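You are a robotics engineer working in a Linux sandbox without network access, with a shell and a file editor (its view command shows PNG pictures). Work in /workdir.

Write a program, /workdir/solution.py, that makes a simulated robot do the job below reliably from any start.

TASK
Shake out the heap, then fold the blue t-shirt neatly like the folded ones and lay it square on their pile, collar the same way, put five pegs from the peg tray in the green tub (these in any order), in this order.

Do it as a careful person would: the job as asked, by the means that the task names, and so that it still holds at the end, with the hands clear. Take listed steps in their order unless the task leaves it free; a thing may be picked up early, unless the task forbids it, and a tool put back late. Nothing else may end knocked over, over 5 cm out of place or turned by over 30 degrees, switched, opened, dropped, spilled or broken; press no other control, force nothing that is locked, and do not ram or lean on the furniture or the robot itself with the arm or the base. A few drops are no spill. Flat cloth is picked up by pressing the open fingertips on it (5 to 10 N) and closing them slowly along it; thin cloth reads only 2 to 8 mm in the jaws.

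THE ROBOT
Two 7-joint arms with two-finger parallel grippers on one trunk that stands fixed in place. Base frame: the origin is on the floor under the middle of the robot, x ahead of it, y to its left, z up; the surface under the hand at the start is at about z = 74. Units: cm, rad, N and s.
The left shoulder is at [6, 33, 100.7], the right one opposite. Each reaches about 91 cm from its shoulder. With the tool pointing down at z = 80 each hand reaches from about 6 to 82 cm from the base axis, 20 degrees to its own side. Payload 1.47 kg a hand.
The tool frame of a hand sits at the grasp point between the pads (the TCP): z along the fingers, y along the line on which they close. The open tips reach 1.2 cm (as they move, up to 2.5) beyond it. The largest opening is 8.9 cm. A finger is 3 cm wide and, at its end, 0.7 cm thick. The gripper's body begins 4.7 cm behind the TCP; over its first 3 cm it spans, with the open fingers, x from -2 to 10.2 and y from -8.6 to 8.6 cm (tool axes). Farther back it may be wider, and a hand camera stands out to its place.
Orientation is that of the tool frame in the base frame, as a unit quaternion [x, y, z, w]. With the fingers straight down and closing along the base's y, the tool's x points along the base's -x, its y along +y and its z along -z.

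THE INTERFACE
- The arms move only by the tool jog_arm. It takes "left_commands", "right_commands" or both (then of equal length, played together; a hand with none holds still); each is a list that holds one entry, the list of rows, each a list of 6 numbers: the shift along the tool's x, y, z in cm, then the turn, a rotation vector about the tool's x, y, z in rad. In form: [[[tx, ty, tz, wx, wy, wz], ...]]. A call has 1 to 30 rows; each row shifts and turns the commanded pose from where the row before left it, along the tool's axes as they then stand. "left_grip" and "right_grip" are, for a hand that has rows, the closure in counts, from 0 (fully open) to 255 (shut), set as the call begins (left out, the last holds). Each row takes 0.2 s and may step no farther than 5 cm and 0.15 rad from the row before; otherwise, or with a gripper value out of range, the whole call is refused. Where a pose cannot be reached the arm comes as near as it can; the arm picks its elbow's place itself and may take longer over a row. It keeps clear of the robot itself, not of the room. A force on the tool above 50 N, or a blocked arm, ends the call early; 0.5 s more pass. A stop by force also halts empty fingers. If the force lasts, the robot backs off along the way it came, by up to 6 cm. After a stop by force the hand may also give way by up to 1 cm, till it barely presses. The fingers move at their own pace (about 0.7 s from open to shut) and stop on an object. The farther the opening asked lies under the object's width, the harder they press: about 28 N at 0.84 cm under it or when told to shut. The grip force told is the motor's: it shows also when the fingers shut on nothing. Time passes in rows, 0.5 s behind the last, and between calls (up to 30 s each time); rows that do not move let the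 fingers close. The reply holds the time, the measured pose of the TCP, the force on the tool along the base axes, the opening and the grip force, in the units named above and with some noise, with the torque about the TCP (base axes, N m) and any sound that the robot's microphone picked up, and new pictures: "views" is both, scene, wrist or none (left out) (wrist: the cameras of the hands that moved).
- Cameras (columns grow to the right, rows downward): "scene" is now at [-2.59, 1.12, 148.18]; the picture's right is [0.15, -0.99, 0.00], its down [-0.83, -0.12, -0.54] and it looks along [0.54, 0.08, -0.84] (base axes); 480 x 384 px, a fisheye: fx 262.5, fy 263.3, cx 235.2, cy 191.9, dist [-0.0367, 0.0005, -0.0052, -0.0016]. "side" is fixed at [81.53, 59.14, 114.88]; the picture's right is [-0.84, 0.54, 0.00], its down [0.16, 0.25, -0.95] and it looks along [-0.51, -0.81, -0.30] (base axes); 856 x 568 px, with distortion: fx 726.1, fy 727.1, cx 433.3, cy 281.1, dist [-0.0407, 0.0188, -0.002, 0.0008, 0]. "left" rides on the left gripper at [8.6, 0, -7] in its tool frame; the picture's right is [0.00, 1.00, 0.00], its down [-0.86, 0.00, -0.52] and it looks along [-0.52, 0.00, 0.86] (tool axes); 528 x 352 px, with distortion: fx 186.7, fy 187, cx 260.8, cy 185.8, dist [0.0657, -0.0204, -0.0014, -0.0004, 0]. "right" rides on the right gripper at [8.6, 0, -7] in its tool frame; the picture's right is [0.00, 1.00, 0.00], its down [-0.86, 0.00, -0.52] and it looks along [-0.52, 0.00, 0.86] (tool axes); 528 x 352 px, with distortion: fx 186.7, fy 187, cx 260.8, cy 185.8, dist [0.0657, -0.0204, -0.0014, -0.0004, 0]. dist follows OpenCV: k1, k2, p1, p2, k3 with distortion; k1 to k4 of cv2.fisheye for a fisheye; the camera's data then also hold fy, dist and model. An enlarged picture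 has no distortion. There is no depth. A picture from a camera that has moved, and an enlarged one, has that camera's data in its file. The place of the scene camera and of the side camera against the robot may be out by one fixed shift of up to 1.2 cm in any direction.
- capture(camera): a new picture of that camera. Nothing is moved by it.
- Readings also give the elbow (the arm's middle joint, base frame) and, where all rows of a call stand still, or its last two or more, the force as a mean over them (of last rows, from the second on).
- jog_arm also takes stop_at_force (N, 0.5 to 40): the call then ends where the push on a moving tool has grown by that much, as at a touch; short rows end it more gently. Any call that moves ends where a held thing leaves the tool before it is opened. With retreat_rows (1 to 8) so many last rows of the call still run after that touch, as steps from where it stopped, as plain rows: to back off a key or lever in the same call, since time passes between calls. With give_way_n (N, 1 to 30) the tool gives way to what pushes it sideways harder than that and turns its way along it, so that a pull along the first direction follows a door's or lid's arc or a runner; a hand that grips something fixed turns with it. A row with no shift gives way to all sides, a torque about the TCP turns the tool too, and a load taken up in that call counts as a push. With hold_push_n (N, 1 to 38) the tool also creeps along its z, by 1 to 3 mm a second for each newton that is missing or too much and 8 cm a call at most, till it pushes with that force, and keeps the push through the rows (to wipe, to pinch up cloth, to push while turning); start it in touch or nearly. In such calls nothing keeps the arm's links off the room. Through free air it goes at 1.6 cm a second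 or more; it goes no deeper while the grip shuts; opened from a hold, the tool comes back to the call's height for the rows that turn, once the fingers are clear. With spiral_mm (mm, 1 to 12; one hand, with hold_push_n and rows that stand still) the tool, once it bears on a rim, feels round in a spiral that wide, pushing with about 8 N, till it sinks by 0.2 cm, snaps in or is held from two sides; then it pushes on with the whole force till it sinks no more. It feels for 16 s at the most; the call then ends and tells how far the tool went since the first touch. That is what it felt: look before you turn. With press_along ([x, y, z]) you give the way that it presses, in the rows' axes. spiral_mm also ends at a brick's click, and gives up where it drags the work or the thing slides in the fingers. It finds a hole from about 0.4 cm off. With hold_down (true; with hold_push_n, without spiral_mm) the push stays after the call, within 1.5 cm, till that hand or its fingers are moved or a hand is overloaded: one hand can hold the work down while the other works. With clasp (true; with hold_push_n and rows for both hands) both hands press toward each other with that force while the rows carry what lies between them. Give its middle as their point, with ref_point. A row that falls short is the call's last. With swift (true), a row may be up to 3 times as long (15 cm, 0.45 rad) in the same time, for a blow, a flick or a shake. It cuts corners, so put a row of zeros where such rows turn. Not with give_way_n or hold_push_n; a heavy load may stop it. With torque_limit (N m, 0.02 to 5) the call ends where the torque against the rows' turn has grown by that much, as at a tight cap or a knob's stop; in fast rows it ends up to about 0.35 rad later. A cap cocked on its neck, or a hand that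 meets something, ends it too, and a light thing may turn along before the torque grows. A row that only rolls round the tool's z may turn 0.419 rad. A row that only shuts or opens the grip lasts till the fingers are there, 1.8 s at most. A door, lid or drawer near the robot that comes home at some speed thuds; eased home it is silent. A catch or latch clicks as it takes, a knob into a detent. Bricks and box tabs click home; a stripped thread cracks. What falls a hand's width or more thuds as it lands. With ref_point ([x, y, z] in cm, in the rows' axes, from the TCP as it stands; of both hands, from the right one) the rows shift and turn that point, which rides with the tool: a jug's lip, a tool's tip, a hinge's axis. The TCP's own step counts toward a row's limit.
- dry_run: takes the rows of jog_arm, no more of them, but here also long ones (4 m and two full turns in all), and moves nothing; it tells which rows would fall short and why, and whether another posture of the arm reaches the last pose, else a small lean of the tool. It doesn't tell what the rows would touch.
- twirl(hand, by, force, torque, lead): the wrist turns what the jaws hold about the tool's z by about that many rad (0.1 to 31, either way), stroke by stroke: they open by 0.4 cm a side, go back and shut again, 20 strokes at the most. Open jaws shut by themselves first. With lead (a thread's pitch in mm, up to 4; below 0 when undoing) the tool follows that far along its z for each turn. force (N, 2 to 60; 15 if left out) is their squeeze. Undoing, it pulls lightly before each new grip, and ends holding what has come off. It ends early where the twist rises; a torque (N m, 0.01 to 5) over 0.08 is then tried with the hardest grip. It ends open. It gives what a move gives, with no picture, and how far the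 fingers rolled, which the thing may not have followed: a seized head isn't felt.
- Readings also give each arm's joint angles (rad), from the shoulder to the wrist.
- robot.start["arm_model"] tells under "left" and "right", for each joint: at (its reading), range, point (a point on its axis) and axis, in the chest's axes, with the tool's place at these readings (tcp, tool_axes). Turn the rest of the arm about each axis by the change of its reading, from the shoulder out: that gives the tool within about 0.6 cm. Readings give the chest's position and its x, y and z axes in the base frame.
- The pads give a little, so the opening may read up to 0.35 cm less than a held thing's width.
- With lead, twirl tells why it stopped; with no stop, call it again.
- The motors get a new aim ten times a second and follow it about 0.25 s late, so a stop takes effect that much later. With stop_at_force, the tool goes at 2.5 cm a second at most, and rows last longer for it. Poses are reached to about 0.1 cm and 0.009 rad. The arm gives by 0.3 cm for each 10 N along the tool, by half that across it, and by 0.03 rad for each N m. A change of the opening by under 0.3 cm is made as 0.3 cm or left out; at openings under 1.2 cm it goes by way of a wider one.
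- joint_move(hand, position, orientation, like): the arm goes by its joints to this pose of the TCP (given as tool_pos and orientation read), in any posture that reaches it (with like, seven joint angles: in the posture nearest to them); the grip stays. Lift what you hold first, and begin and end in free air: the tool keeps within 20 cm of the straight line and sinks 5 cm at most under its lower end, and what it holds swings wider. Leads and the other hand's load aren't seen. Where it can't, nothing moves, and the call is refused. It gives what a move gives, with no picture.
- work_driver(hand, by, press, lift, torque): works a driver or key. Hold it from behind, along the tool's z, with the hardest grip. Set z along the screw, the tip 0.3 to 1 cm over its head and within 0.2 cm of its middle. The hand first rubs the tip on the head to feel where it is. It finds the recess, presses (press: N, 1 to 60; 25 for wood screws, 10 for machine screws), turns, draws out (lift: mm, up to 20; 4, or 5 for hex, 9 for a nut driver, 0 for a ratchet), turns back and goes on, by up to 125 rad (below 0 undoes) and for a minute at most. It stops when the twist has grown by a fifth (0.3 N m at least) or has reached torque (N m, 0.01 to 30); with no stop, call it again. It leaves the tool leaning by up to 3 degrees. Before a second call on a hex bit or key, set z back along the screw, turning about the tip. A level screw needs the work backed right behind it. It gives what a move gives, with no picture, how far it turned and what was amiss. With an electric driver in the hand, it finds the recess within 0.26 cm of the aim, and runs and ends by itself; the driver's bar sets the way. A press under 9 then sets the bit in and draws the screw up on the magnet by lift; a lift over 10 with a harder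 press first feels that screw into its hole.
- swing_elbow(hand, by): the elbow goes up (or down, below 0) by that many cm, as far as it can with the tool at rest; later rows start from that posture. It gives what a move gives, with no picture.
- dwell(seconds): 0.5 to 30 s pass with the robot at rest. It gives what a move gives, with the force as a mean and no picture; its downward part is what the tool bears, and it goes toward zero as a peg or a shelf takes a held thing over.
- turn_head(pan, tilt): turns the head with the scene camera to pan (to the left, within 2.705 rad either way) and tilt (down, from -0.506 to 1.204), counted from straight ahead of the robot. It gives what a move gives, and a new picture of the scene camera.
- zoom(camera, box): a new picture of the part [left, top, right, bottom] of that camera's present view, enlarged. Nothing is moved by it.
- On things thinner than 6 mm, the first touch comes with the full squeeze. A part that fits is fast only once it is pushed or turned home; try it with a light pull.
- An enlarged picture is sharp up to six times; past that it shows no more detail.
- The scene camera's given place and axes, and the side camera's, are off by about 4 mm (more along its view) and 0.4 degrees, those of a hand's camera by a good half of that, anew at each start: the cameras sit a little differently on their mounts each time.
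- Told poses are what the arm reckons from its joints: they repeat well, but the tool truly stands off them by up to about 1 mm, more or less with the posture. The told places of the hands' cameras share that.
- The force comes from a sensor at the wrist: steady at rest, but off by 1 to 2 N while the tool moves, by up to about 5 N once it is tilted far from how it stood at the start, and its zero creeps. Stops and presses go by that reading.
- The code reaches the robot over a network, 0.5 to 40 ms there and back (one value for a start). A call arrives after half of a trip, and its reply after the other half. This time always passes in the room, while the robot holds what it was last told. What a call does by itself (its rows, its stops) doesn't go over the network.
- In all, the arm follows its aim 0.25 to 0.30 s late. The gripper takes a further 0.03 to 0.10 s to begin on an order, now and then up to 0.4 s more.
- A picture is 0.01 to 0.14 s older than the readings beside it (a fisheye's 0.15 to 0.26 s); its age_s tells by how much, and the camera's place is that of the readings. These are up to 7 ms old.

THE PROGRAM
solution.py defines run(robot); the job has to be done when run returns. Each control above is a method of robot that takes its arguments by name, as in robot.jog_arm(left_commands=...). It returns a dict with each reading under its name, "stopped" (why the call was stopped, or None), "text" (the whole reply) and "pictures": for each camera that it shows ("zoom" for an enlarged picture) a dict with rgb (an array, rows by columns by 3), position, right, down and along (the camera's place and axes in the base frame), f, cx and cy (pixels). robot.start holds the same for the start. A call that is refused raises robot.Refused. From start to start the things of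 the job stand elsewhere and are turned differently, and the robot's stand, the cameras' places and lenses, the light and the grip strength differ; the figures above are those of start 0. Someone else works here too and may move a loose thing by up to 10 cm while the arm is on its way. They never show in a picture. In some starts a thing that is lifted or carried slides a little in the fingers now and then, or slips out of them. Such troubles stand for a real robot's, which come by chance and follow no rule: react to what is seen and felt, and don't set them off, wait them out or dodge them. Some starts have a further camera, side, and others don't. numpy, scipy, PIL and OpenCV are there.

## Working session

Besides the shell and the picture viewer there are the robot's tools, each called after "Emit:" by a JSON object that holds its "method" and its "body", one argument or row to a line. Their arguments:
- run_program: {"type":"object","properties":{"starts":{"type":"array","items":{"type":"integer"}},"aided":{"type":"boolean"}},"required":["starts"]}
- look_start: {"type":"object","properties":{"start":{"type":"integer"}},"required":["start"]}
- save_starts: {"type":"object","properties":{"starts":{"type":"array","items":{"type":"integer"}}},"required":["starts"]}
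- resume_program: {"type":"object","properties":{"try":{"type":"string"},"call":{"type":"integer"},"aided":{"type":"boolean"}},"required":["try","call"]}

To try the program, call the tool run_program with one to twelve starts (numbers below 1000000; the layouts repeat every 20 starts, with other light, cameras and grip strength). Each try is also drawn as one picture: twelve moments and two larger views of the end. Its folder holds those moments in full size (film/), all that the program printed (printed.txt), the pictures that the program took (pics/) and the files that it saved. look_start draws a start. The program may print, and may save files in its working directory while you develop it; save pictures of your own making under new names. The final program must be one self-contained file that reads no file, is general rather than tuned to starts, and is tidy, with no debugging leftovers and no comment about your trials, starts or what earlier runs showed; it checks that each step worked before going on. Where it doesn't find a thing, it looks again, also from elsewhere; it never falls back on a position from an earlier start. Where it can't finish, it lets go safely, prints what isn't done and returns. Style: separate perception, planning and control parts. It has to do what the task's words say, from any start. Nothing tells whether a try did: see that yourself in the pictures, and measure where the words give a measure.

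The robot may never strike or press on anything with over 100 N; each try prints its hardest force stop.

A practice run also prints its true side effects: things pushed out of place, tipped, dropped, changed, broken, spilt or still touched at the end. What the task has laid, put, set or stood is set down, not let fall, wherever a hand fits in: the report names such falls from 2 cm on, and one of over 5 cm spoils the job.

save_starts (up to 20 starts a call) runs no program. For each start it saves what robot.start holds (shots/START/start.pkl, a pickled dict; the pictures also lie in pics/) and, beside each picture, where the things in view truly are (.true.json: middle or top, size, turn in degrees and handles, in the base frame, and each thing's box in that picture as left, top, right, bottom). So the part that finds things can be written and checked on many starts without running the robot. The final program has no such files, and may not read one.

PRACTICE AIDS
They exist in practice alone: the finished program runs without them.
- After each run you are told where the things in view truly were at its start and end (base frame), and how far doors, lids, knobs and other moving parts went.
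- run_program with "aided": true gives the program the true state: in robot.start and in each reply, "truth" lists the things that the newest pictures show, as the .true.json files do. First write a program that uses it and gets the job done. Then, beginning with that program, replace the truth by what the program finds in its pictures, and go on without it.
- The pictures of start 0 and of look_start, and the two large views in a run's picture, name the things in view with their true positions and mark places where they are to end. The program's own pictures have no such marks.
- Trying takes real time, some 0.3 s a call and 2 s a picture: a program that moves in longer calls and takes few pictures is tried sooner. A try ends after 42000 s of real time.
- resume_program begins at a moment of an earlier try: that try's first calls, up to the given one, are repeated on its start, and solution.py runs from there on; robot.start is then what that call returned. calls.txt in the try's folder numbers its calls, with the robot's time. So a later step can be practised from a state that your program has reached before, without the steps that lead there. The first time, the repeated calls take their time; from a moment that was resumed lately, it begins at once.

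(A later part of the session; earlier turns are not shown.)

```bash
cd /workdir; cat dev/src/a_head.py dev/src/b_cam.py
```

```text
"""Shakes out a t-shirt, folds it, lays it on the pile and puts five pegs in the tub.

Lengths are in cm and angles in rad. On a shirt, u runs from the collar to the hem and v to the left of that.
"""
from contextlib import suppress
from itertools import permutations

import cv2
import numpy as np
from scipy.ndimage import gaussian_filter1d
from scipy.optimize import least_squares
from scipy.spatial import cKDTree
from scipy.spatial.transform import Rotation
from scipy.stats import theilslopes
import time, json, builtins, sys  #DEV
np.set_printoptions(precision=1, suppress=True, linewidth=170)  #DEV
_LOG = open('log.txt', 'w'); _T0 = time.time()  #DEV
def _r(x): return round(float(x), 2) if isinstance(x, (float, np.floating)) else {k: _r(v) for k, v in x.items()} if isinstance(x, dict) else [_r(v) for v in x] if isinstance(x, (list, tuple)) else x  #DEV
def log(*a): builtins.print(*[_r(x) for x in a], file=_LOG, flush=True)  #DEV

TABLE = 74.0
QUARTER = np.pi / 2
SIDE = {"left": 1, "right": -1}
OTHER = {"left": "right", "right": "left"}


class Trouble(Exception):
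    """A step that could not be done."""


# ---------------------------------------------------------------- geometry

def vec(*values):
    return np.array(values, float)


def norm(v):
    return float(np.linalg.norm(v))


def unit(v):
    return v / max(norm(v), 1e-9)


def heading(angle):
    return vec(np.cos(angle), np.sin(angle))


def bearing(v):
    return float(np.arctan2(v[1], v[0]))


def leftward(v):
    return vec(-v[1], v[0])


def wrap(angle, period=2 * np.pi):
    return (angle + period / 2) % period - period / 2


def turn(rotvec):
    return Rotation.from_rotvec(rotvec).as_matrix()


def rotvec(matrix):
    return Rotation.from_matrix(matrix).as_rotvec()


def distances(points, point):
    return np.linalg.norm(points - point, axis=-1)


def at_height(points, z):
    return np.concatenate([points, np.full(np.shape(points)[:-1] + (1,), z)], -1)


def resample(points, step):
    """Points at equal distances along a closed polyline."""
    points = np.vstack([points, points[:1]])
    run_length = np.r_[0, np.cumsum(np.linalg.norm(np.diff(points, axis=0), axis=1))]
    at = np.arange(0, run_length[-1], step)
    return np.column_stack([np.interp(at, run_length, column) for column in points.T])


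def normals(outline, span):
    """The outward normals of an anticlockwise outline."""
    along = np.roll(outline, -span, 0) - np.roll(outline, span, 0)
    return along[:, ::-1] * [1, -1] / (np.linalg.norm(along, axis=1, keepdims=True) + 1e-9)


def bends(outline, span):
    """By how much an anticlockwise outline turns to the left at each point."""
    edge = outline @ [1, 1j]
    return np.angle((np.roll(edge, -span) - edge) * np.conj(edge - np.roll(edge, span)))


class Frame:
    """Axes u and v on the table."""

    def __init__(self, origin, yaw):
        self.origin, self.yaw = vec(*origin), float(yaw)
        self.u, self.v = heading(yaw), leftward(heading(yaw))

    def at(self, u, v):
        return self.origin + np.multiply.outer(u, self.u) + np.multiply.outer(v, self.v)

    def local(self, points):
        return (points - self.origin) @ np.column_stack([self.u, self.v])
    def __repr__(self): return f"<{self.origin} {np.degrees(self.yaw):.1f} {getattr(self, 'size', '')}>"  #DEV


class Box(Frame):
    """A rectangle around its origin."""

    def __init__(self, origin, yaw, size):
        super().__init__(origin, yaw)
        self.size = vec(*size)

    @classmethod
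    def around(cls, points):
        yaw = wrap(np.radians(cv2.minAreaRect(points.astype(np.float32))[2]), np.pi / 2)
        return cls.aligned(points, yaw)

    @classmethod
    def aligned(cls, points, yaw):
        frame = Frame((0, 0), yaw)
        local = frame.local(points)
        return cls(frame.at(*(local.min(0) + local.max(0)) / 2), yaw, np.ptp(local, axis=0))

    def lengthwise(self):
        """The same rectangle with u along its longer side."""
        return self if self.size[0] >= self.size[1] else Box(self.origin, self.yaw + QUARTER, self.size[::-1])

    def corners(self):
        return self.at(*(np.array([(1, 1), (-1, 1), (-1, -1), (1, -1)]) * self.size / 2).T)

    def gap(self, points):
        """How far the points lie outside; below 0 inside."""
        beyond = np.abs(self.local(points)) - self.size / 2
        return np.linalg.norm(np.maximum(beyond, 0), axis=-1) + np.minimum(beyond.max(-1), 0)



# -------------------------------------------------------------- perception

class Picture:
    """A picture together with the geometry of the camera that took it."""

    def __init__(self, data, mount_error=np.zeros(6)):
        self.data, self.rgb = data, data["rgb"]
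        self.place = np.array(data["position"], float) + mount_error[:3]
        self.axes = np.array([data["right"], data["down"], data["along"]], float) @ turn(mount_error[3:]).T
        self.focal = vec(data["f"], data.get("fy", data["f"]))
        self.centre = vec(data["cx"], data["cy"])
        self.dist = np.array(data.get("dist", [0] * 5), float)
        self.fisheye = data.get("model") == "fisheye"

    def project(self, points):
        c = (np.asarray(points, float) - self.place) @ self.axes.T
        k = self.dist
        if self.fisheye:
            r = np.hypot(c[..., 0], c[..., 1]) + 1e-9
            angle = np.arctan2(r, c[..., 2])
            gain = angle * np.polyval([k[3], k[2], k[1], k[0], 1], angle ** 2) / r
            x, y = c[..., 0] * gain, c[..., 1] * gain
        else:
            depth = np.maximum(c[..., 2], 1e-3)
            x, y = c[..., 0] / depth, c[..., 1] / depth
            r2 = np.minimum(x * x + y * y, 3.5)
            gain = np.polyval([k[4], k[1], k[0], 1], r2)
            x, y = (x * gain + 2 * k[2] * x * y + k[3] * (r2 + 2 * x * x),
                    y * gain + 2 * k[3] * x * y + k[2] * (r2 + 2 * y * y))
        return np.stack([x, y], -1) * self.focal + self.centre

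    def cast(self, points, z):
        """Where the lines of sight through these points reach a height."""
        rays = points - self.place
        return (self.place + rays * (z - self.place[2]) / rays[:, 2:])[:, :2]

    def hidden(self, points, rods):
        """Which of these points lie behind one of the rods."""
        rays = points - self.place
        rays /= np.linalg.norm(rays, axis=1, keepdims=True)
        behind = np.zeros(len(points), bool)
        for start, end, radius in rods:
            for ball in np.linspace(start, end, 12) - self.place:
                behind |= np.linalg.norm(np.cross(rays, ball), axis=1) < radius
        return behind

    def sample(self, points):
        """The colours seen at a grid of points, black where they are out of view."""
        uv = self.project(points).astype(np.float32)
        return cv2.remap(self.rgb, uv[..., 0], uv[..., 1], cv2.INTER_LINEAR)


class Plan:
    """A picture redrawn as seen from straight above, for things at one height."""

    def __init__(self, picture, z, box, cell=0.2):
        self.x0, x1, self.y0, y1 = box
        self.cell = cell
        self.x, self.y = np.meshgrid(np.arange(self.x0, x1, cell), np.arange(self.y0, y1, cell), indexing="ij")
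        self.rgb = picture.sample(np.stack([self.x, self.y, np.full_like(self.x, z)], -1))

    def points(self, mask):
        return np.column_stack([self.x[mask], self.y[mask]])

    def cells(self, points):
        return ((points - [self.x0, self.y0]) / self.cell)[..., ::-1].astype(np.float32)

    def values(self, image, points):
        cells = self.cells(points)
        flat = cells.reshape(-1, cells.shape[-2], 2)
        return cv2.remap(image, flat, None, cv2.INTER_LINEAR, borderMode=cv2.BORDER_REPLICATE).reshape(cells.shape[:-1])

    def cover(self, points, margin):
        """The mask of the hull of these points, grown by a margin."""
        hull = cv2.convexHull(self.cells(points).round().astype(np.int32))
        mask = cv2.fillConvexPoly(np.zeros(self.x.shape, np.uint8), hull, 1)
        return cv2.polylines(mask, [hull], True, 1, 1 + int(2 * margin / self.cell)) > 0

    def patches(self, mask, least):
        """The connected parts of a mask that have so many square cm, the largest first."""
        count, labels, stats, _ = cv2.connectedComponentsWithStats(mask.astype(np.uint8))
        order = 1 + np.argsort(-stats[1:count, cv2.CC_STAT_AREA])
        return [labels == i for i in order if stats[i, cv2.CC_STAT_AREA] * self.cell ** 2 >= least]

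    def outline(self, mask, step=0.5):
        """The outer edge of a patch, anticlockwise."""
        contours = cv2.findContours(mask.astype(np.uint8), cv2.RETR_EXTERNAL, cv2.CHAIN_APPROX_NONE)[0]
        edge = max(contours, key=len)[:, 0, ::-1] * self.cell + [self.x0, self.y0]
        if cv2.contourArea(edge.astype(np.float32), oriented=True) < 0:
            edge = edge[::-1]
        return resample(gaussian_filter1d(edge, 1.5, axis=0, mode="wrap"), step)


def tint(rgb, channel, against, blur=0.8):
    """How much one colour channel outweighs another, whatever the brightness and the picture's colour cast."""
    smooth = cv2.GaussianBlur(rgb.astype(np.float32), (0, 0), blur)
    ratio = np.log((smooth[..., channel] + 8) / (smooth[..., against] + 8))
    lit = (smooth.max(2) > 40) & (smooth.max(2) < 245)
    if lit.sum() < 50:
        return np.zeros_like(ratio)
    bright = lit & (smooth.mean(2) >= np.percentile(smooth.mean(2)[lit], 85))
    return np.where(smooth.max(2) > 12, ratio - np.median(ratio[bright]), 0)


def blue_mask(rgb):
    return (tint(rgb, 2, 0) > 0.25) & (tint(rgb, 2, 1) > 0.1) & (rgb[..., 0] < 200)


def green_mask(rgb):
    return (tint(rgb, 1, 0) > 0.25) & (tint(rgb, 1, 2) > 0.08)


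def orange_mask(rgb):
    return (tint(rgb, 0, 1) > 0.16) & (tint(rgb, 0, 2) > 0.35) & (rgb[..., 0] > 50)


def window(point, reach):
    return point[0] - reach, point[0] + reach, point[1] - reach, point[1] + reach
```

```bash
cd /workdir; cat dev/src/c_see.py
```

```text
WHOLE_TABLE = (20, 105, -72, 88)
TRAY_RIM, TUB_RIM, PEG_LEVEL = TABLE + 1.2, TABLE + 6, TABLE + 1.8

HALF_WIDTH = 23.3


class Room:
    """What stands on the table."""

    def __init__(self, edge, pile, top, tray, peg_tray, tub, pegs=0):
        self.edge, self.pile, self.top, self.tray = edge, pile, top, tray
        self.peg_tray, self.tub, self.pegs = peg_tray, tub, pegs

    def clearance(self, points):
        """How far these points are from the trays, the tub and the table's edge."""
        gaps = [box.gap(points) for box in (self.tray, self.peg_tray, self.tub)]
        return np.min(gaps + [points[..., 0] - self.edge], 0)

    def free_strip(self):
        """From which y to which the table is free."""
        return max(box.corners()[:, 1].max() for box in (self.peg_tray, self.tub)), self.tray.corners()[:, 1].min()


def find_table_edge(picture, y):
    """The x at which the bright table top ends toward the robot."""
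    plan = Plan(picture, TABLE, (10, 40, y - 20, y + 20))
    light = np.log(plan.rgb.mean(2) + 10)
    rise = gaussian_filter1d(np.median(np.gradient(light, axis=0), axis=1), 1.5)
    peak = (rise >= np.roll(rise, 1)) & (rise >= np.roll(rise, -1)) & (rise > 0.35 * rise.max())
    return float(plan.x[peak, 0].max())


def find_pile(picture, top, box=WHOLE_TABLE):
    """The rectangle of the largest blue thing that fills one, with its outline."""
    plan = Plan(picture, top, box, 0.25)
    for patch in plan.patches(blue_mask(plan.rgb), 500):
        outline = plan.outline(patch)
        pile = Box.around(outline).lengthwise()
        if cv2.contourArea(outline.astype(np.float32)) > 0.78 * pile.size.prod():
            pile.outline = outline
            return pile
    return None


def find_tub(picture, box=WHOLE_TABLE):
    """The green tub's rim, with u across its narrow way."""
    plan = Plan(picture, TUB_RIM, box, 0.25)
    for patch in plan.patches(green_mask(plan.rgb), 60):
        tub = Box.around(plan.points(patch))
        if tub.size[0] > tub.size[1]:
            tub = Box(tub.origin, wrap(tub.yaw + np.pi / 2, np.pi), tub.size[::-1])
        if tub.size[1] < 26:
            return tub
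    return None


def find_pegs(picture, box=WHOLE_TABLE, cell=0.2):
    """The orange pegs, with u along each."""
    plan = Plan(picture, PEG_LEVEL, box, cell)
    mask = cv2.morphologyEx(orange_mask(plan.rgb).astype(np.uint8), cv2.MORPH_CLOSE, np.ones((3, 3), np.uint8))
    pegs = []
    for patch in plan.patches(mask, 3):
        points = plan.points(patch)
        along = np.linalg.svd(points - points.mean(0), full_matrices=False)[2][0]
        peg = Box.aligned(points, wrap(bearing(along), np.pi))
        if 4.5 < peg.size[0] < 11 and peg.size[1] < 5:
            pegs.append(peg)
    return pegs


def fit_tray(picture, guess, reach, turns, ends=True):
    """A cream tray near a guess, by the step in yellowness at its rim. Without ends only its sides are fitted."""
    plan = Plan(picture, TRAY_RIM, window(guess.origin, norm(guess.size) / 2 + reach + 1))
    yellow = tint(plan.rgb, 1, 2)
    yellow = np.where(blue_mask(plan.rgb) | orange_mask(plan.rgb) | green_mask(plan.rgb), np.nan, yellow)
    shifts, along = np.arange(-reach, reach, 0.1)[:, None], np.linspace(-0.35, 0.35, 40)[None]
    best = -np.inf, guess
    for yaw in guess.yaw + np.arange(-turns, turns + 0.001, 0.01):
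        frame, total, limits = Frame(guess.origin, yaw), 0, np.outer(guess.size / 2, [-1, 1])
        for axis, end in np.ndindex(2, 2):
            if axis == 0 and not ends:
                continue
            out = (guess.size[axis] / 2 + shifts) * (2 * end - 1)
            line = np.broadcast_arrays(out, along * guess.size[1 - axis])
            rows = plan.values(yellow, frame.at(*(line[::-1] if axis else line)))
            step = np.nan_to_num(np.clip(rows[:-6] - rows[6:], -0.06, 0.06)).mean(1)
            total += step.max()
            limits[axis, end] = out[np.argmax(gaussian_filter1d(step, 2)) + 3, 0]
        if total > best[0]:
            best = total, Box(frame.at(*limits.mean(1)), yaw, np.ptp(limits, axis=1))
    return best[1]


def find_linen_tray(picture, pile):
    return fit_tray(picture, Box(pile.origin, pile.yaw, pile.size + [2, 5.5]), 2.5, 0.05, ends=False)


def find_peg_tray(picture, pegs):
    row = Box.around(np.vstack([peg.corners() for peg in pegs]))
    return fit_tray(picture, Box(row.origin, row.yaw, row.size + [6, 3]), 2.5, 0.12)


def outline_shift(picture, seen, true):
    """How far a thing's outline is seen off its true place, by the edges that face away from the camera."""
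    outward = normals(true, 3)
    away = np.sum(outward * (true - picture.place[:2]), axis=1) > 0.15 * distances(true, picture.place[:2])
    true, outward, tree, shift = true[away], outward[away], cKDTree(seen), np.zeros(2)
    for tolerance in (4, 3, 2, 1, 0.7, 0.5):
        misfit = np.sum((seen[tree.query(true + shift)[1]] - true - shift) * outward, axis=1)
        near = np.abs(misfit) < tolerance
        shift += np.linalg.lstsq(outward[near], misfit[near], rcond=None)[0]
    return shift


def find_mount_error(picture, seen, true):
    """The least shift and turn of the head camera that bring places seen with it onto their true ones."""
    pixels = picture.project(seen)

    def misfit(error):
        off = Picture(picture.data, error).project(true) - pixels
        return np.r_[off.ravel() / 0.5, error[:3] / 0.8, error[3:] / 0.005]

    return least_squares(misfit, np.zeros(6), x_scale=[1] * 3 + [0.01] * 3).x


class Cloth:
    """The outline of the loose shirt, without the stretches where an arm or the pile hides it."""

    def __init__(self, picture, room, rods, z=TABLE + 0.6):
        plan = Plan(picture, z, (room.edge - 12, 105, -50, 80), 0.25)
        corners = room.pile.corners()
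        pile = np.vstack([picture.cast(at_height(corners, level), z) for level in (TABLE, room.top)])
        parts = plan.patches(blue_mask(plan.rgb) & ~plan.cover(pile, 0.9), 20)
        outlines = [plan.outline(part) for part in parts if plan.points(part)[:, 0].max() > room.edge + 3]
        if not outlines:
            raise Trouble("the shirt is not in sight")
        self.all, self.all_outward = np.vstack(outlines), np.vstack([normals(outline, 4) for outline in outlines])
        cut = plan.cover(pile, 1.6) | (cv2.erode(plan.rgb.max(2), np.ones((7, 7))) == 0)
        self.sure = ~picture.hidden(at_height(self.all, z), rods) & (plan.values(np.float32(cut), self.all) < 0.5)
        if self.sure.sum() < 20:
            raise Trouble("the shirt is hidden")
        self.points, self.outward = self.all[self.sure], self.all_outward[self.sure]
        self.sharp_bend, self.bend, self.broad_bend = (
            np.hstack([bends(outline, span) for outline in outlines])[self.sure] for span in (3, 6, 34))
        self.middle = plan.points(parts[0]).mean(0)

    def tip(self, direction, near=None, within=5.0):
        """The point that stands out farthest in a direction, or None."""
        points = self.points if near is None else self.points[distances(self.points, near) < within]
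        return points[np.argmax(points @ direction)] if len(points) else None

    def pointing(self, tip):
        """The direction in which the cloth points at a tip."""
        return unit(tip - self.all[distances(self.all, tip) < 4].mean(0))

    def reach(self, frame, axis, sign, at, band=1.0):
        """How far the cloth reaches along one axis of a frame, at a place on the other; nan where it isn't seen."""
        local = frame.local(self.points)
        found = sign * local[np.abs(local[:, 1 - axis] - at) < band, axis]
        return float(found.max()) if len(found) else np.nan


def find_hem(cloth, held):
    """The hem's corners, by hand, if the shirt lies before the holding hands with a long, straight end. Else None."""
    free = cloth.points[cloth.points[:, 0] < held[0] - 12]
    if not len(free):
        return None
    corners = {hand: free[np.argmax(free @ [-1, 0.9 * side])] for hand, side in SIDE.items()}
    across = corners["left"] - corners["right"]
    width, depth = norm(across), held[0] - max(corner[0] for corner in corners.values())
    if not 34 < width < 51 or depth < 25 or abs(bearing(across) - QUARTER) > 0.28:
        return None
    end = Frame(corners["right"], bearing(leftward(across)))
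    bulge = [cloth.reach(end, 0, 1, -v) for v in np.linspace(2, width - 2, 15)]
    return corners if -1.5 < np.nanmin(bulge) and np.nanmax(bulge) < 4.8 else None


def hem_side(cloth, held):
    """The hand that has a corner of the hem, if that shows: the shirt spreads wider on the other side. Else None."""
    x, y = (cloth.points - held).T
    if not all(cloth.reach(Frame(held, 0), 0, -1, v, 1.5) > 24 for v in (-8, 8)):
        return None
    to_left = y[x < -11].max() + y[x < -11].min()
    return None if abs(to_left) < 6 else "right" if to_left > 0 else "left"


def hung_by_sleeve(cloth, held, hand):
    """Whether a hand has the tip of a sleeve rather than the neck, by how deep the shirt hung on its side."""
    return cloth.reach(Frame(held, 0), 0, -1, 8 * SIDE[hand], 1.5) > 26.7


def find_collar(cloth, frame, within):
    """The point midway between the neck's two corners, near a frame's origin. Else None."""
    sharp = (cloth.sharp_bend > 0.5) & (distances(cloth.points, frame.origin) < within + 8)
    corners = list(zip(cloth.points[sharp], cloth.sharp_bend[sharp]))
    best = 0, None
    for (left, one), (right, other) in permutations(corners, 2):
        neck = Frame((left + right) / 2, bearing(left - right) - QUARTER)
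        if 12 < norm(left - right) < 16 and abs(wrap(neck.yaw - frame.yaw)) < 0.35 \
                and norm(neck.origin - frame.origin) < within and one + other > best[0] \
                and all(-3.5 < cloth.reach(neck, 0, -1, v) < 0.3 for v in (-2.5, 2.5)):
            best = one + other, neck.origin
    return best[1]


def find_body(cloth, lane):
    """The frame of a shirt whose upper part lies flat along a lane, by its neck and its sides. Else None."""
    collar = find_collar(cloth, lane, 11)
    log('   collar', collar)  #DEV
    if collar is None:
        return None
    frame = Frame(collar, lane.yaw)
    left, right = (cloth.reach(frame, 1, side, 35, 3) for side in (1, -1))
    left = left if left > 0 else 2 * HALF_WIDTH - right
    body = Frame(collar, bearing(frame.at(35, (left - right) / 2) - collar))
    folded_in = any(0 < cloth.reach(body, 1, side, 15, 6) < 24 for side in (1, -1))
    log('   body', body, 'width', left + right, 'shoulders', [cloth.reach(body, 1, side, 15, 6) for side in (1, -1)])  #DEV
    return body if 43.5 < left + right < 51 and not folded_in and abs(body.yaw - lane.yaw) < 0.2 else None


def find_edge(cloth, frame, axis, sign, places):
    """A straight edge of the folded shirt: how far it lies along an axis at 0 on the other, and its slope. Else None."""
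    reach = np.array([cloth.reach(frame, axis, sign, at, 0.5) for at in places])
    seen = reach > (25 if axis == 0 else 5)
    if seen.sum() < 6:
        return None
    slope, offset = theilslopes(reach[seen], places[seen], method="joint")[:2]
    return offset, slope


def find_folded(cloth, guess, across):
    """The frame of a shirt that is folded to its length, by its collar and by the given stretch of its far crease.

    What is hidden is taken from the guess.
    """
    collar = find_collar(cloth, guess, 5)
    frame = Frame(guess.origin if collar is None else collar, guess.yaw)
    crease = find_edge(cloth, frame, 0, 1, np.arange(*across))
    log('   located', collar, crease)  #DEV
    return Frame(frame.origin, frame.yaw - (np.clip(crease[1], -0.2, 0.2) if crease else 0))


def track(cloth, guess, pattern, within):
    """The frame in which a part of the outline that was seen before fits the cloth now, or else the guess."""
    tree, pivot, frame = cKDTree(cloth.points), pattern.mean(0), guess
    for tolerance in np.geomspace(within, 0.7, 8):
        points, centre = frame.at(*pattern.T), frame.at(*pivot)
        gap, nearest = tree.query(points)
        outward, near = cloth.outward[nearest], gap < tolerance
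        misfit = np.sum((cloth.points[nearest] - points) * outward, axis=1)[near]
        lever = np.sum((points - centre)[:, ::-1] * [-1, 1] * outward, axis=1)
        effect = np.column_stack([outward, lever / 15])[near]
        step = np.linalg.solve(effect.T @ effect + 2 * np.eye(3), effect.T @ misfit)
        turned = Frame(centre + step[:2], frame.yaw + step[2] / 15)
        frame = Frame(turned.at(*-pivot), turned.yaw)
    log('   track', frame, 'fit', int(near.sum()), 'of', len(gap), 'collar', find_collar(cloth, frame, 5))  #DEV
    return frame if near.sum() > 18 and norm(frame.origin - guess.origin) < 1.5 * within else guess


def find_packet(cloth, guess):
    """The rectangle of the folded shirt, with u along its right edge from the collar to the crease. Else None."""
    edge = find_edge(cloth, guess, 1, -1, np.arange(8.0, 32))
    if not edge:
        return None
    frame = Frame(guess.at(0, -edge[0]), guess.yaw - edge[1])
    near = -np.nanmean([cloth.reach(frame, 0, -1, v, 3.5) for v in (4, 17.5)])
    far = np.nanmedian([cloth.reach(frame, 0, 1, v) for v in range(7, 20, 2)])
    width = np.nanmedian([cloth.reach(frame, 1, 1, u) for u in range(8, 32, 2)])
    return None if np.isnan(near + far + width) else Box(frame.at((near + far) / 2, width / 2), frame.yaw, (far - near, width))


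def find_overhang(picture, pile, z, end):
    """How far the cloth reaches beyond the sides and one end of the pile, in that half of it."""
    stack = find_pile(picture, z, window(pile.origin, 32))
    if not stack:
        return np.inf
    local = pile.local(stack.outline)
    half = local[end * local[:, 0] > 0]
    log('      beyond end,left,right', vec((end * half[:, 0]).max() - pile.size[0] / 2, half[:, 1].max() - pile.size[1] / 2, -half[:, 1].min() - pile.size[1] / 2))  #DEV
    return float((np.abs(half) - pile.size / 2).max())


def find_scoop(picture, collar, z, within):
    """The seam of a neck that is cut deep, as at a shirt's front: how clearly it shows, and its lowest point."""
    plan = Plan(picture, z, window(collar.at(6, 0), 15 + within), 0.1)
    light = np.log(plan.rgb.mean(2).astype(np.float32) + 5)
    seams = np.clip(cv2.GaussianBlur(light, (0, 0), 4.5) - cv2.GaussianBlur(light, (0, 0), 1.2), -0.05, 0.05)
    depth, middle, bend, v = np.meshgrid(np.arange(5.5, 11, 0.1), np.arange(-within, within + 0.1, 0.5),
                                         np.arange(0.05, 0.13, 0.01), np.linspace(-6, 6, 40), indexing="ij")
    contrast = plan.values(seams, collar.at(depth - bend * v ** 2, middle + v)).mean(-1)
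    best = np.unravel_index(np.argmax(contrast), contrast.shape)
    return float(contrast[best]), vec(depth[best][0], middle[best][0])
```

```bash
cd /workdir; cat dev/src/d_plan.py
```

```text
# ---------------------------------------------------------------- planning

TIP = 2.5          # how far the nearly shut fingertips reach beyond the TCP
STRETCH = 61.5     # the longest distance from shoulder to wrist that is used
REACH = 84.0       # how far from its shoulder a hand can pinch on the table
SHELF = (57, 124)  # the hand's axis stays in front of this x or under this z
DROP = 65.5        # how far the neck hangs below a pinch at the hem
HANG = TABLE + DROP + 4
DOWN = np.diag([1.0, -1.0, -1.0])
SHOULDER = {hand: vec(6, 33 * side, 100.7) for hand, side in SIDE.items()}


def aim(xy, z, yaw=0.0, lean=0.0, tilt=0.0):
    """A goal for a hand: its fingertips' place, the bearing of its camera, its least lean and its sideways tilt."""
    return vec(xy[0], xy[1], z, yaw, lean, tilt)


PARK = {"left": aim((42, 48), 102), "right": aim((42, -32), 102)}


def lean_needed(hand, tip):
    """The least lean away from the shoulder with which the fingertips reach a point, clear of the shelves."""
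    offset = tip - SHOULDER[hand]
    lean = np.linspace(-0.4, 2.2, 261)
    out = norm(offset[:2]) - (24.7 + TIP) * np.sin(lean) - 7.6 * np.cos(lean)
    up = offset[2] + (24.7 + TIP) * np.cos(lean) - 7.6 * np.sin(lean)
    back = np.linspace(0, 30, 31)[:, None]
    x = tip[0] - back * np.sin(lean) * unit(offset[:2])[0]
    z = tip[2] + back * np.cos(lean)
    spare, headroom = STRETCH - np.hypot(out, up), np.maximum(SHELF[0] - x, SHELF[1] - z).min(0)
    return lean[np.argmax(100 * np.minimum(spare, 0) + np.minimum(headroom, 0))]


def tool_pose(hand, goal):
    """The TCP's position and axes for an aim."""
    tip, (yaw, lean, tilt) = goal[:3], goal[3:]
    outward = unit((tip - SHOULDER[hand])[:2])
    upright = turn([0, 0, yaw]) @ turn([tilt, 0, 0]) @ DOWN
    lean = max(lean, lean_needed(hand, tip) - min(np.arcsin(upright[:2, 2] @ outward), 0))
    axes = turn(lean * vec(outward[1], -outward[0], 0)) @ upright
    return tip - TIP * axes[:, 2], axes


def solve_arm(hand, model, chest, goal):
    """Joint angles for an aim, near the posture with the elbow up and the wrist unwound."""
    position, axes = tool_pose(hand, goal)
    towards = bearing(goal[:2] - SHOULDER[hand][:2])
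    angles = vec(0, -0.2, 0, 1.8, 0, 1.5, SIDE[hand] * (goal[3] - towards))
    for _ in range(60):
        spin, shift, joints = np.eye(3), np.array(chest, float), []
        for point, axis, change in zip(np.array(model["point"]), np.array(model["axis"]), angles - model["at"]):
            joints.append((spin @ point + shift, spin @ axis))
            own = turn(unit(axis) * change)
            shift, spin = shift + spin @ (point - own @ point), spin @ own
        tcp = spin @ model["tcp"] + shift
        error = np.r_[(position - tcp) / 30, rotvec(axes @ (spin @ np.transpose(model["tool_axes"])).T)]
        jacobian = np.array([np.r_[np.cross(axis, tcp - point) / 30, axis] for point, axis in joints]).T
        step = jacobian.T @ np.linalg.solve(jacobian @ jacobian.T + 0.003 * np.eye(6), error)
        angles = np.clip(angles + step * min(1, 0.3 / (np.abs(step).max() + 1e-9)), *np.transpose(model["range"]))
    return angles


def closure(opening):
    return int(np.interp(opening, [0, 4.0, 4.75, 5.4, 8.87], [245, 140, 120, 100, 0])) if opening else 255


def abreast(frame, u, half, z, angle=0.0):
    """Aims for both hands, to either side of a frame's axis and turned inward by an angle."""
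    return {hand: aim(frame.at(u, side * half), z, frame.yaw - side * angle) for hand, side in SIDE.items()}


def along_edge(frame, places, v, z, lag=0.0, hanging=True):
    """Aims for both hands on an edge that runs along a frame's u. The right wrist may lag behind in a turn to the right.

    Each place is a u and how much deeper in the cloth than the other one it lies.
    """
    return {hand: aim(frame.at(u, v - deeper * (not hanging)), z - deeper * hanging, frame.yaw + lag * (hand == "right"))
            for hand, (u, deeper) in places.items()}


class Pinch:
    """Open fingertips set astride an edge of the cloth: level, with the outer one a little lower."""

    def __init__(self, hand, point, outward, yaw=None, opening=4.7, lean=0.0, z=TABLE + 0.2):
        self.hand, self.point, self.outward, self.opening = hand, point, outward, opening
        self.radius = norm(point - SHOULDER[hand][:2])
        towards = bearing(point - SHOULDER[hand][:2])
        wanted = towards if yaw is None else yaw
        twist = wanted + wrap(bearing(outward) - QUARTER - wanted, np.pi) - towards
        self.lean = max(lean, lean_needed(hand, vec(*point, z)))
        free = max(np.arcsin(0.08 / max(self.lean, 0.08)), 0.15)
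        half_turns = np.round(twist / np.pi) if self.lean < 0.3 else 0
        twist = np.clip(half_turns * np.pi + np.clip(wrap(twist, np.pi), -free, free), -2.85, 2.85)
        self.aim = aim(point, z, towards + twist, lean)
        for _ in range(3):
            closing = tool_pose(hand, self.aim)[1][:, 1]
            self.aim[5] += np.arcsin(closing[2]) + 0.07 * np.clip(2 * closing[:2] @ outward, -1, 1)

    def possible(self, room):
        fingers = Box(self.point, self.aim[3], (3, self.opening + 1.4))
        return self.radius <= REACH and room.clearance(resample(fingers.corners(), 1)).min() > 0.8


def pinch_near(hand, cloth, room, spot, outward, inset, within=5.0, **options):
    """A pinch at a spot of the cloth's edge or else at the nearest one where the fingers have room, or None."""
    gaps = distances(cloth.points, spot)
    order = np.argsort(gaps)[:np.sum(gaps < within)]
    for point, normal in [(spot, outward)] + list(zip(cloth.points[order], cloth.outward[order])):
        pinch = Pinch(hand, point - inset * normal, normal, **options)
        if pinch.possible(room):
            return pinch
    return None


def pinch_tip(cloth, room, merits):
    """A pinch at a pointed part of the cloth. The merits tell by hand how welcome each point of the outline is."""
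    hands = list(merits)
    merit = np.array([merits[hand] + 6 * cloth.bend + 17 * cloth.broad_bend for hand in hands])
    for which, i in zip(*np.unravel_index(np.argsort(-merit, axis=None)[:np.isfinite(merit).sum()], merit.shape)):
        outward = cloth.pointing(cloth.points[i])
        pinch = Pinch(hands[which], cloth.points[i] - 1.8 * outward, outward, opening=5.4)
        if pinch.possible(room):
            return pinch
    raise Trouble("no part of the shirt can be reached")


def pinch_sideways(cloth, room):
    """A pinch at the tip that stands out farthest to a side, where a heap's height does not distort its outline."""
    out = 2.5 * np.abs(cloth.points[:, 1] - cloth.middle[1])
    return pinch_tip(cloth, room, {"right": out + 2, "left": out})


def pinch_farthest(hand, cloth, room, place):
    """A pinch at the tip that lies farthest from a place."""
    return pinch_tip(cloth, room, {hand: 2 * distances(cloth.points, place)})


def pinch_lowest(cloth, room, held):
    """A pinch at the tip that hung lowest, by the hand on its side."""
    x, y = (cloth.points - held).T
    return pinch_tip(cloth, room, {hand: np.where((side * y >= 0) & (x < -9), -x, -np.inf) for hand, side in SIDE.items()})


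def pinch_below(hand, cloth, room, held):
    """A pinch at the tip that hung on the side of a hand."""
    x, y = (cloth.points - held).T
    return pinch_tip(cloth, room, {hand: np.where(x < -9, 0.5 * SIDE[hand] * y - x - 7 * cloth.broad_bend, -np.inf)})


def pinch_hem(corners, cloth, room, slant):
    """Pinches at both corners of a hem that points to the robot or to its right, or None.

    The fingers close along the hem, or with a slant of 1 toward the corners.
    """
    across = unit(corners["left"] - corners["right"])
    outward = leftward(across)
    if not slant:
        pinches = []
        for hand, side in SIDE.items():
            frame = Frame(corners[hand], bearing(outward))
            hem, edge = cloth.reach(frame, 0, 1, side * 2.5, 1.0), cloth.reach(frame, 1, -side, -2, 1.0)
            spot = frame.at(np.clip(np.nan_to_num(hem), -1, 1.5) - 1.4, -side * np.clip(np.nan_to_num(edge), -1, 1.5))
            pinches.append(pinch_near(hand, cloth, room, spot, side * across, 1.0, 3.5, yaw=bearing(-outward), opening=4.4))
        return pinches if all(pinches) else None
    pinches = [pinch_near(hand, cloth, room, corners[hand], unit(outward + side * across), 1.3, 3.5,
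                          yaw=bearing(-outward) - side * 1.5 * QUARTER) for hand, side in SIDE.items()]
    return pinches if all(pinches) else None


def pinch_shoulder(hand, side, frame, cloth, room, **options):
    """A pinch as far out on the top edge of a sleeve as the fingers have room."""
    u, v = frame.local(cloth.points).T
    fit = (u > 8) & (u < 22) & (side * v > 15) & (cloth.outward @ frame.u < 0.1)
    for i in np.argsort(np.where(fit, 0.25 * u - side * v, np.inf))[:fit.sum()]:
        pinch = Pinch(hand, cloth.points[i] - 0.7 * cloth.outward[i], cloth.outward[i], **options)
        if pinch.possible(room):
            return pinch
    raise Trouble("a sleeve can't be reached")


def pinch_side(hand, side, frame, cloth, room, places, **options):
    """A pinch on a side edge, at the first of these u at which the fingers have room."""
    for u in places:
        v = side * (cloth.reach(frame, 1, side, u) - 0.9)
        if side * v > 8:
            pinch = Pinch(hand, frame.at(u, v), side * frame.v, **options)
            if pinch.possible(room):
                return pinch
    raise Trouble("an edge of the shirt can't be reached")


def plan_middle(room):
    """A frame at the table's edge, midway between the linen tray and the things to the right."""
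    return Frame((room.edge, np.clip(np.mean(room.free_strip()), -5, 20)), 0)


def plan_lane(room):
    """Where to lay the shirt out: its collar near, and with room for the fingers to its right."""
    u, v = np.transpose([(9, 26), (13, 29), (18, 29), (23, 28), (28, 27), (36, 27)])

    def cost(lane):
        right = min(box.gap(lane.at(u, -v)).min() for box in (room.peg_tray, room.tub))
        body, sleeve = (room.tray.gap(lane.at(u, reach)).min() for reach in (24.5, v))
        return np.maximum([4 - right, 1.5 - body, 2 - sleeve], 0) ** 2 @ [1, 1, 0.05] + 0.1 * abs(lane.origin[1] - 6)

    return min((Frame((max(room.edge + 4.5, 29), y), 0) for y in np.arange(-8, 24, 0.5)), key=cost)


def plan_slide(room, frame):
    """By how much the shirt has to go to the right, to be in reach and clear of the linen tray."""
    right, left = room.free_strip()
    return frame.at(15, 0)[1] - max(min(5, left - 37), right + 14)


def has_room(room, body):
    """Whether a shirt that lies there leaves the fingers room to fold it."""
    places = body.at(*np.transpose([(0, 0), (12, -27), (18, -28), (24, -27), (33, -24), (10, 23.5), (35, 23.5)]))
    return bool(np.all(room.clearance(places) > [0.7, 0.8, 0.8, 0.8, 3.2, 0, 0]))


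def plan_tray_strokes(room, limit):
    """How the linen tray goes to the left of a y, where both hands reach it, and turns a quarter to the left.

    Each stroke is a grip on a long rim (its u and its side) and the frames that the tray passes. The tray trails
    behind the grip, which can't bear much twist, and its corners keep off the wall.
    """
    home, turned = room.tray, QUARTER + room.tray.yaw - room.pile.yaw
    x, y = home.origin
    slanted, across = Frame((65.5, y - 8.7), 1.0), Frame((54.5, limit + 21.5), turned)
    return [((-14, -1), [home, Frame((min(x - 1.5, 45), y - 5.3), 0), slanted]),
            ((0, 1), [slanted, Frame((57.5, 0.6 * slanted.origin[1] + 0.4 * across.origin[1]), 1.3), across]),
            ((0, -1), [across, Frame((max(room.edge + 18, 44.5), across.origin[1]), turned)])]


def between(frames, count=5):
    """Frames at small steps along a way, without the first."""
    ends = [vec(*frame.origin, frame.yaw) for frame in frames]
    return [Frame(step[:2], step[2]) for one, other in zip(ends, ends[1:]) for step in np.linspace(one, other, count + 1)[1:]]


def on_rim(frame, width, grip, z):
    """The left hand's aim at a long rim of the linen tray, tilted away from the pile."""
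    u, side = grip
    return {"left": aim(frame.at(u, side * (width / 2 - 0.05 + 0.18 * (z - TABLE - 0.55))), z, frame.yaw, 0, -0.18 * side)}


class Flap:
    """A part of the shirt that both hands turn over a line, while the rest of the shirt keeps its outline.

    The line and that outline are given in the shirt's frame. The line has its u toward the flap.
    """

    def __init__(self, shirt, line, span, short, rest=None):
        self.shirt, self.rest, self.line, self.span = shirt, rest, line, span
        self.places, self.attitudes, self.further = {}, {}, dict.fromkeys(SIDE, -short)

    @property
    def crease(self):
        return Frame(self.shirt.at(*self.line.origin), self.shirt.yaw + self.line.yaw)

    def hold(self, hand, point, yaw, lean=0.0, turns=True):
        """Notes where and how a hand has the flap while that lies out flat."""
        self.places[hand], self.attitudes[hand] = self.crease.local(point), (yaw, lean, turns)

    def slacken(self, by, hands=SIDE):
        """Brings these hands nearer to the middle between both, along the crease."""
        middle = np.mean(list(self.places.values()), 0)[1]
        for hand in hands:
            self.places[hand][1] -= np.sign(self.places[hand][1] - middle) * by / len(hands)

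    def aims(self, swing, height):
        """The hands at a swing from 1 (the flap out flat) to -1 (over), and at a share of the flap's width up.

        Each turns with its piece of cloth. A leaning hand, which passes under the other arm, keeps low and turns early.
        """
        aims = {}
        for hand, (radius, v) in self.places.items():
            yaw, lean, turns = self.attitudes[hand]
            point = self.crease.at(radius * swing + min(swing, 0) * self.further[hand], v)
            turned, rise = (max(2 * swing - 1, -1), min(radius, 16)) if lean else (swing, radius)
            twist = wrap(yaw - self.crease.yaw - QUARTER, np.pi) * turns
            if abs(twist) > 1.1:
                twist = SIDE[hand] * (twist * SIDE[hand] % np.pi)
            yaw += (twist if turned > 0 else np.clip(twist, -0.95, 0.95)) * turned - twist
            lean *= np.clip((norm(point - SHOULDER[hand][:2]) - 36) / 22, 0, 1)
            aims[hand] = aim(point, TABLE + 0.9 + height * rise + 1.3 * (swing < 0), yaw, lean)
        return aims

    def overshoot(self, cloth):
        """How far the cloth still reaches beyond the crease on each hand's side, or None if that can't be seen."""
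        along = np.arange(*self.span, 2.0)
        beyond = np.array([cloth.reach(self.crease, 0, 1, v) for v in along])
        seen = beyond > -8
        log('   beyond', beyond)  #DEV
        if seen.sum() < 3:
            return None
        ends = {hand: np.clip(place[1], *self.span) for hand, place in self.places.items()}
        return {hand: np.average(beyond[seen], weights=np.exp(-(2.4 * (along[seen] - end) / np.ptp(along)) ** 2))
                for hand, end in ends.items()}
```

```bash
cd /workdir; cat dev/src/e_ctl.py
```

```text
# ----------------------------------------------------------------- control

class Arms:
    """Moves the hands by aims for their fingertips, and takes pictures."""

    def __init__(self, robot):
        self.robot, self.state = robot, robot.start
        self.aims = {hand: aim(self.tip(hand), self.tip(hand)[2]) for hand in SIDE}
        self.holding = set()
        self.view, self.mount_error = None, np.zeros(6)
        self.calls = 0; self.reply = robot.start  #DEV

    def call(self, name, **arguments):
        reply = getattr(self.robot, name)(**arguments)
        self.calls += 1; self.reply = reply  #DEV
        if reply.get('stopped') and 'stop_at_force' not in arguments: log('   STOPPED', name, reply['stopped'])  #DEV
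        if "left_tool_pos" in reply:
            self.state = reply
        return reply

    def note(self, tag):  #DEV
        r = self.state  #DEV
        log(f"[{self.calls} {r['clock']}s {time.time() - _T0:.0f}] {tag} L", self.tip('left'), r['left_opening'], vec(*r['left_force']), 'R', self.tip('right'), r['right_opening'], vec(*r['right_force']), 'j1j3', vec(*r['left_joint angles'])[[0, 2]], vec(*r['right_joint angles'])[[0, 2]])  #DEV
        t = self.truth()  #DEV
        if t: log('      hem', t['own_corners'][:2], 'slv', t['own_corners'][2:], 'neck', t['neck'], 'open', t['lies_open'], 'top', t['top_z'])  #DEV
    def truth(self, name='blue t-shirt'):  #DEV
        return next((t for t in self.reply.get('truth', []) if t['name'] == name), None)  #DEV
    def pose(self, hand):
        return vec(*self.state[hand + "_tool_pos"]), Rotation.from_quat(self.state[hand + "_orientation"]).as_matrix()

    def tip(self, hand):
        position, axes = self.pose(hand)
        return position + TIP * axes[:, 2]

    def span(self):
        return norm(self.tip("left") - self.tip("right"))

    def opening(self, hand):
        return self.state[hand + "_opening"]

    def tension(self):
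        """How hard the hands pull on each other, both together."""
        across = unit(self.tip("left") - self.tip("right"))
        return float((vec(*self.state["right_force"]) - vec(*self.state["left_force"])) @ across)

    def links(self):
        """Both arms as thick rods: their ends and their radius."""
        rods = []
        for hand in SIDE:
            position, axes = self.pose(hand)
            elbow, flange = vec(*self.state[hand + "_elbow"]), position - 24.7 * axes[:, 2]
            wrist = flange - 7.6 * unit(np.cross(axes[:, 2], np.cross(flange - elbow, axes[:, 2])))
            rods += [(SHOULDER[hand], elbow, 8), (elbow, wrist, 8), (flange, position - 8 * axes[:, 2], 6),
                     (position - 8 * axes[:, 2], position + TIP * axes[:, 2], 3.5),
                     (position - 7 * axes[:, 2], position + axes @ vec(9, 0, -7), 3.5)]
        return rods

    def shifted(self, hand, xy=(0, 0), z=0.0):
        return self.aims[hand] + vec(*xy, z, 0, 0, 0)

    def lift(self, hands):
        """Raises these hands above all that stands on the table."""
        low = {hand: self.shifted(hand, z=TABLE + 14 - self.aims[hand][2]) for hand in hands
               if self.tip(hand)[2] < TABLE + 12}
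        if low:
            self.move(low)

    def take_posture(self, goals):
        """Brings empty hands to their aims by the joints, which also sets the elbows up again."""
        self.lift(goals)
        waiting = sorted(goals, key=lambda hand: SIDE[hand] * (self.aims[hand][1] - goals[hand][1]))
        for hand in waiting * 2:
            if hand in waiting and self._joint_move(hand, goals[hand]):
                waiting.remove(hand)
        if waiting:
            self.move({hand: goals[hand] for hand in waiting})

    def _joint_move(self, hand, goal):
        position, axes = tool_pose(hand, goal)
        like = solve_arm(hand, self.robot.start["arm_model"][hand], self.state["chest position"], goal)
        try:
            reply = self.call("joint_move", hand=hand, position=position.tolist(), like=like.tolist(),
                              orientation=Rotation.from_matrix(axes).as_quat().tolist())
        except self.robot.Refused:
            log('   REFUSED', hand, goal, sys.exc_info()[1])  #DEV
            return False
        if norm(self.tip(hand) - goal[:3]) > 2:
            self.aims[hand][:3] = self.tip(hand)
            raise Trouble("an arm was stopped on its way: " + str(reply["stopped"]))
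        if np.abs(like - reply[hand + '_joint angles']).max() > 1: log('   POSTURE', hand, goal, like, reply[hand + '_joint angles'])  #DEV
        self.aims[hand] = goal.copy()
        return True

    def park(self, hands=SIDE):
        """Puts empty hands aside, out of the head's view of the table."""
        self.take_posture({hand: PARK[hand] for hand in hands if norm(self.tip(hand) - PARK[hand][:3]) > 1})

    def _path(self, waypoints, hands, step, twist):
        """Row by row: the leg of the way, and for each moving hand its position, its axes and its aim."""
        now = {hand: np.r_[self.tip(hand), self.aims[hand][3:]] for hand in hands}
        slack = {hand: rotvec(self.pose(hand)[1] @ tool_pose(hand, now[hand])[1].T) for hand in hands}
        rows = [{hand: self.pose(hand) + (now[hand],) for hand in hands}]
        for leg, waypoint in enumerate(waypoints):
            goal = {hand: waypoint.get(hand, now[hand]) for hand in hands}
            count = max(1, int(np.ceil(max(norm((goal[hand] - now[hand])[:3]) for hand in hands) / step)),
                        int(max(abs(goal[hand][3] - now[hand][3]) for hand in hands) / 0.8))
            for share in np.arange(1, count + 1) / count:
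                start, end = rows[-1], {}
                for hand in hands:
                    target = now[hand] + (goal[hand] - now[hand]) * share
                    axes = turn(slack[hand] * (1 - share)) @ tool_pose(hand, target)[1]
                    end[hand] = target[:3] - TIP * axes[:, 2], rotvec(start[hand][1].T @ axes), target
                parts = max(max(norm(end[hand][1]), norm(end[hand][0] - start[hand][0]) / 35) for hand in hands)
                for part in np.linspace(0, 1, 1 + max(1, int(np.ceil(parts / twist))))[1:]:
                    rows.append({hand: (start[hand][0] + (end[hand][0] - start[hand][0]) * part,
                                        start[hand][1] @ turn(end[hand][1] * part), end[hand][2]) for hand in hands})
                    rows[-1]["leg"] = leg
            now, slack = goal, {hand: np.zeros(3) for hand in hands}
        return rows[1:]

    def move(self, *waypoints, step=4.5, jaws=None, **options):
        """Goes through the waypoints, each a dict of aims by hand. False where a touch that was asked for ends it."""
        hands = [hand for hand in SIDE if any(hand in waypoint for waypoint in waypoints)]
        for hand, opening in (jaws or {}).items():
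            options[hand + "_grip"] = closure(opening)
        for _ in range(4):
            row = self._play(self._path(waypoints, hands, step, 0.4 if options.get("swift") else 0.135), hands, options)
            if row is None:
                return True
            if self.state["stopped"]:
                if "stop_at_force" in options:
                    return False
                if "blocked" not in self.state["stopped"]:
                    raise Trouble("a hand was stopped on its way: " + self.state["stopped"])
            waypoints = waypoints[row["leg"]:]
            self._ease(hands)
        raise Trouble("a place was out of reach")

    def _ease(self, hands):
        """Draws arms that can't go on back a little, and raises elbows that have sunk."""
        self.call("jog_arm", **{hand + "_commands": [[[0, 0, -0.7, 0, 0, 0]] * 2] for hand in hands})
        for hand in hands:
            if abs(self.state[hand + "_joint angles"][2]) > 0.6:
                with suppress(self.robot.Refused):
                    self.call("swing_elbow", hand=hand, by=15)

    def _play(self, rows, hands, options):
        """Sends the rows. If they end early, gives the one at which that happened."""
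        for first in range(0, len(rows), 30):
            batch, arguments = rows[first:first + 30], dict(options)
            for hand in hands:
                poses = [self.pose(hand)] + [row[hand][:2] for row in batch]
                steps = [np.r_[axes.T @ (there - here), rotvec(axes.T @ next_axes)]
                         for (here, axes), (there, next_axes) in zip(poses, poses[1:])]
                if first and len(steps) < 30 and not options.get("swift"):
                    steps = [steps[0] / 2] * 2 + steps[1:]
                most = vec(14.9, 0.44) if options.get("swift") else vec(4.99, 0.149)
                steps = [step / max(1, norm(step[:3]) / most[0], norm(step[3:]) / most[1]) for step in steps]
                arguments[hand + "_commands"] = [[step.tolist() for step in steps]]
            stopped = self.call("jog_arm", **arguments)["stopped"]
            off = [max(norm(self.pose(hand)[0] - row[hand][0]) for hand in hands) for row in batch]
            ended = bool(stopped) or off[-1] > 1.5
            row = batch[np.argmin(off)] if ended else batch[-1]
            self.aims.update({hand: row[hand][2] for hand in hands})
            if ended:
                if not stopped: log('   SHORT', [(hand, batch[-1][hand][2], self.tip(hand), self.state[hand + '_joint angles']) for hand in hands], [l for l in self.state['text'].split('\n') if 'row' in l])  #DEV
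                return row
        return None

    def nudge(self, shifts, rest=2, **options):
        """Shifts hands without turning them, by the rows given in base axes, and lets them come to rest."""
        for hand, rows in shifts.items():
            options[hand + "_commands"] = [[[*(self.pose(hand)[1].T @ row), 0, 0, 0] for row in rows] + [[0] * 6] * rest]
        stopped = self.call("jog_arm", **options)["stopped"]
        for hand in shifts:
            self.aims[hand] = np.r_[self.tip(hand), self.aims[hand][3:]]
        if stopped:
            raise Trouble("a hand was stopped on its way: " + stopped)

    def still(self, hands, rows=1, jaws=None, **options):
        """Rows without motion, to work the jaws or to press."""
        for hand in hands:
            options[hand + "_commands"] = [[[0] * 6] * rows]
            if jaws is not None:
                options[hand + "_grip"] = closure(jaws)
        self.call("jog_arm", **options)

    def pinch(self, pinches, push=7):
        """Presses the fingertips on the cloth and shuts them along it; a hand that gets nothing tries further in."""
        log('   pinch', [(p.hand, p.aim[:2], np.degrees(p.aim[3]), p.lean, p.aim[5]) for p in pinches])  #DEV
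        self.take_posture({pinch.hand: pinch.aim + vec(0, 0, 15 - 4 * pinch.lean, 0, 0, 0) for pinch in pinches})
        for inset in (0, 0.8, 2.4):
            near = {pinch.hand: pinch.aim + vec(*-inset * pinch.outward, 1.2 + 1.6 * np.sin(pinch.lean), 0, 0, 0)
                    for pinch in pinches}
            self.move({hand: goal + vec(0, 0, 4, 0, 0, 0) for hand, goal in near.items()}, near,
                      jaws={pinch.hand: pinch.opening for pinch in pinches})
            down = unit(-sum(self.pose(hand)[1][2] for hand in near)).tolist()
            self.still(near, 6, hold_push_n=push, press_along=down)
            self.still(near, 6, jaws=0, hold_push_n=push, press_along=down)
            self.note('shut')  #DEV
            self.holding |= {hand for hand in near if self.opening(hand) > 0.1}
            pinches = [pinch for pinch in pinches if pinch.hand not in self.holding]
            if not pinches:
                return
            log('   MISS', [p.hand for p in pinches])  #DEV
            self.still([pinch.hand for pinch in pinches], jaws=2)
        raise Trouble("the fingers did not get hold of the cloth")

    def release(self, hands, away=None, opening=2.4):
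        """Opens the jaws and slides them off the cloth."""
        hands = list(hands)
        self.still(hands, jaws=opening)
        self.holding -= set(hands)
        if away is not None:
            self.move({hand: self.shifted(hand, away[hand], 0.5) for hand in hands}, step=1.5)

    def tighten(self, enough, stride, widest=80):
        """Moves the hands apart until the cloth between them pulls that much harder."""
        across = unit(self.tip("left") - self.tip("right"))
        self.still(SIDE, 3)
        slack, pull = self.tension(), 0.0
        while pull < enough and self.span() < widest:
            step = np.interp(pull, [0.2 * enough, 0.7 * enough], [stride, 1.2])
            self.nudge({hand: [side * across * step / 2] for hand, side in SIDE.items()})
            pull = self.tension() - slack
            log('   span', self.span(), 'pull', pull, 'slack', slack)  #DEV

    def shake(self, stroke, times):
        """Swings the holding hands to and fro, fast."""
        rows = [stroke, -stroke] * times
        self.nudge({hand: rows for hand in self.holding}, 3, swift=True)

    def look(self):
        self.view = Picture(self.call("turn_head", pan=0.15, tilt=0.8)["pictures"]["scene"])

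    def capture(self, hand):
        return Picture(self.call("capture", camera=hand)["pictures"][hand])

    def zoom(self, points):
        """An enlarged picture from the head that holds these points of the table."""
        pixels, size = self.view.project(at_height(np.array(points, float), TABLE)), self.view.rgb.shape[1::-1]
        box = np.r_[np.clip(pixels.min(0), 0, size), np.clip(pixels.max(0), 0, size)]
        reply = self.call("zoom", camera="scene", box=[int(side) for side in box])
        return Picture(reply["pictures"]["zoom"], self.mount_error)
```

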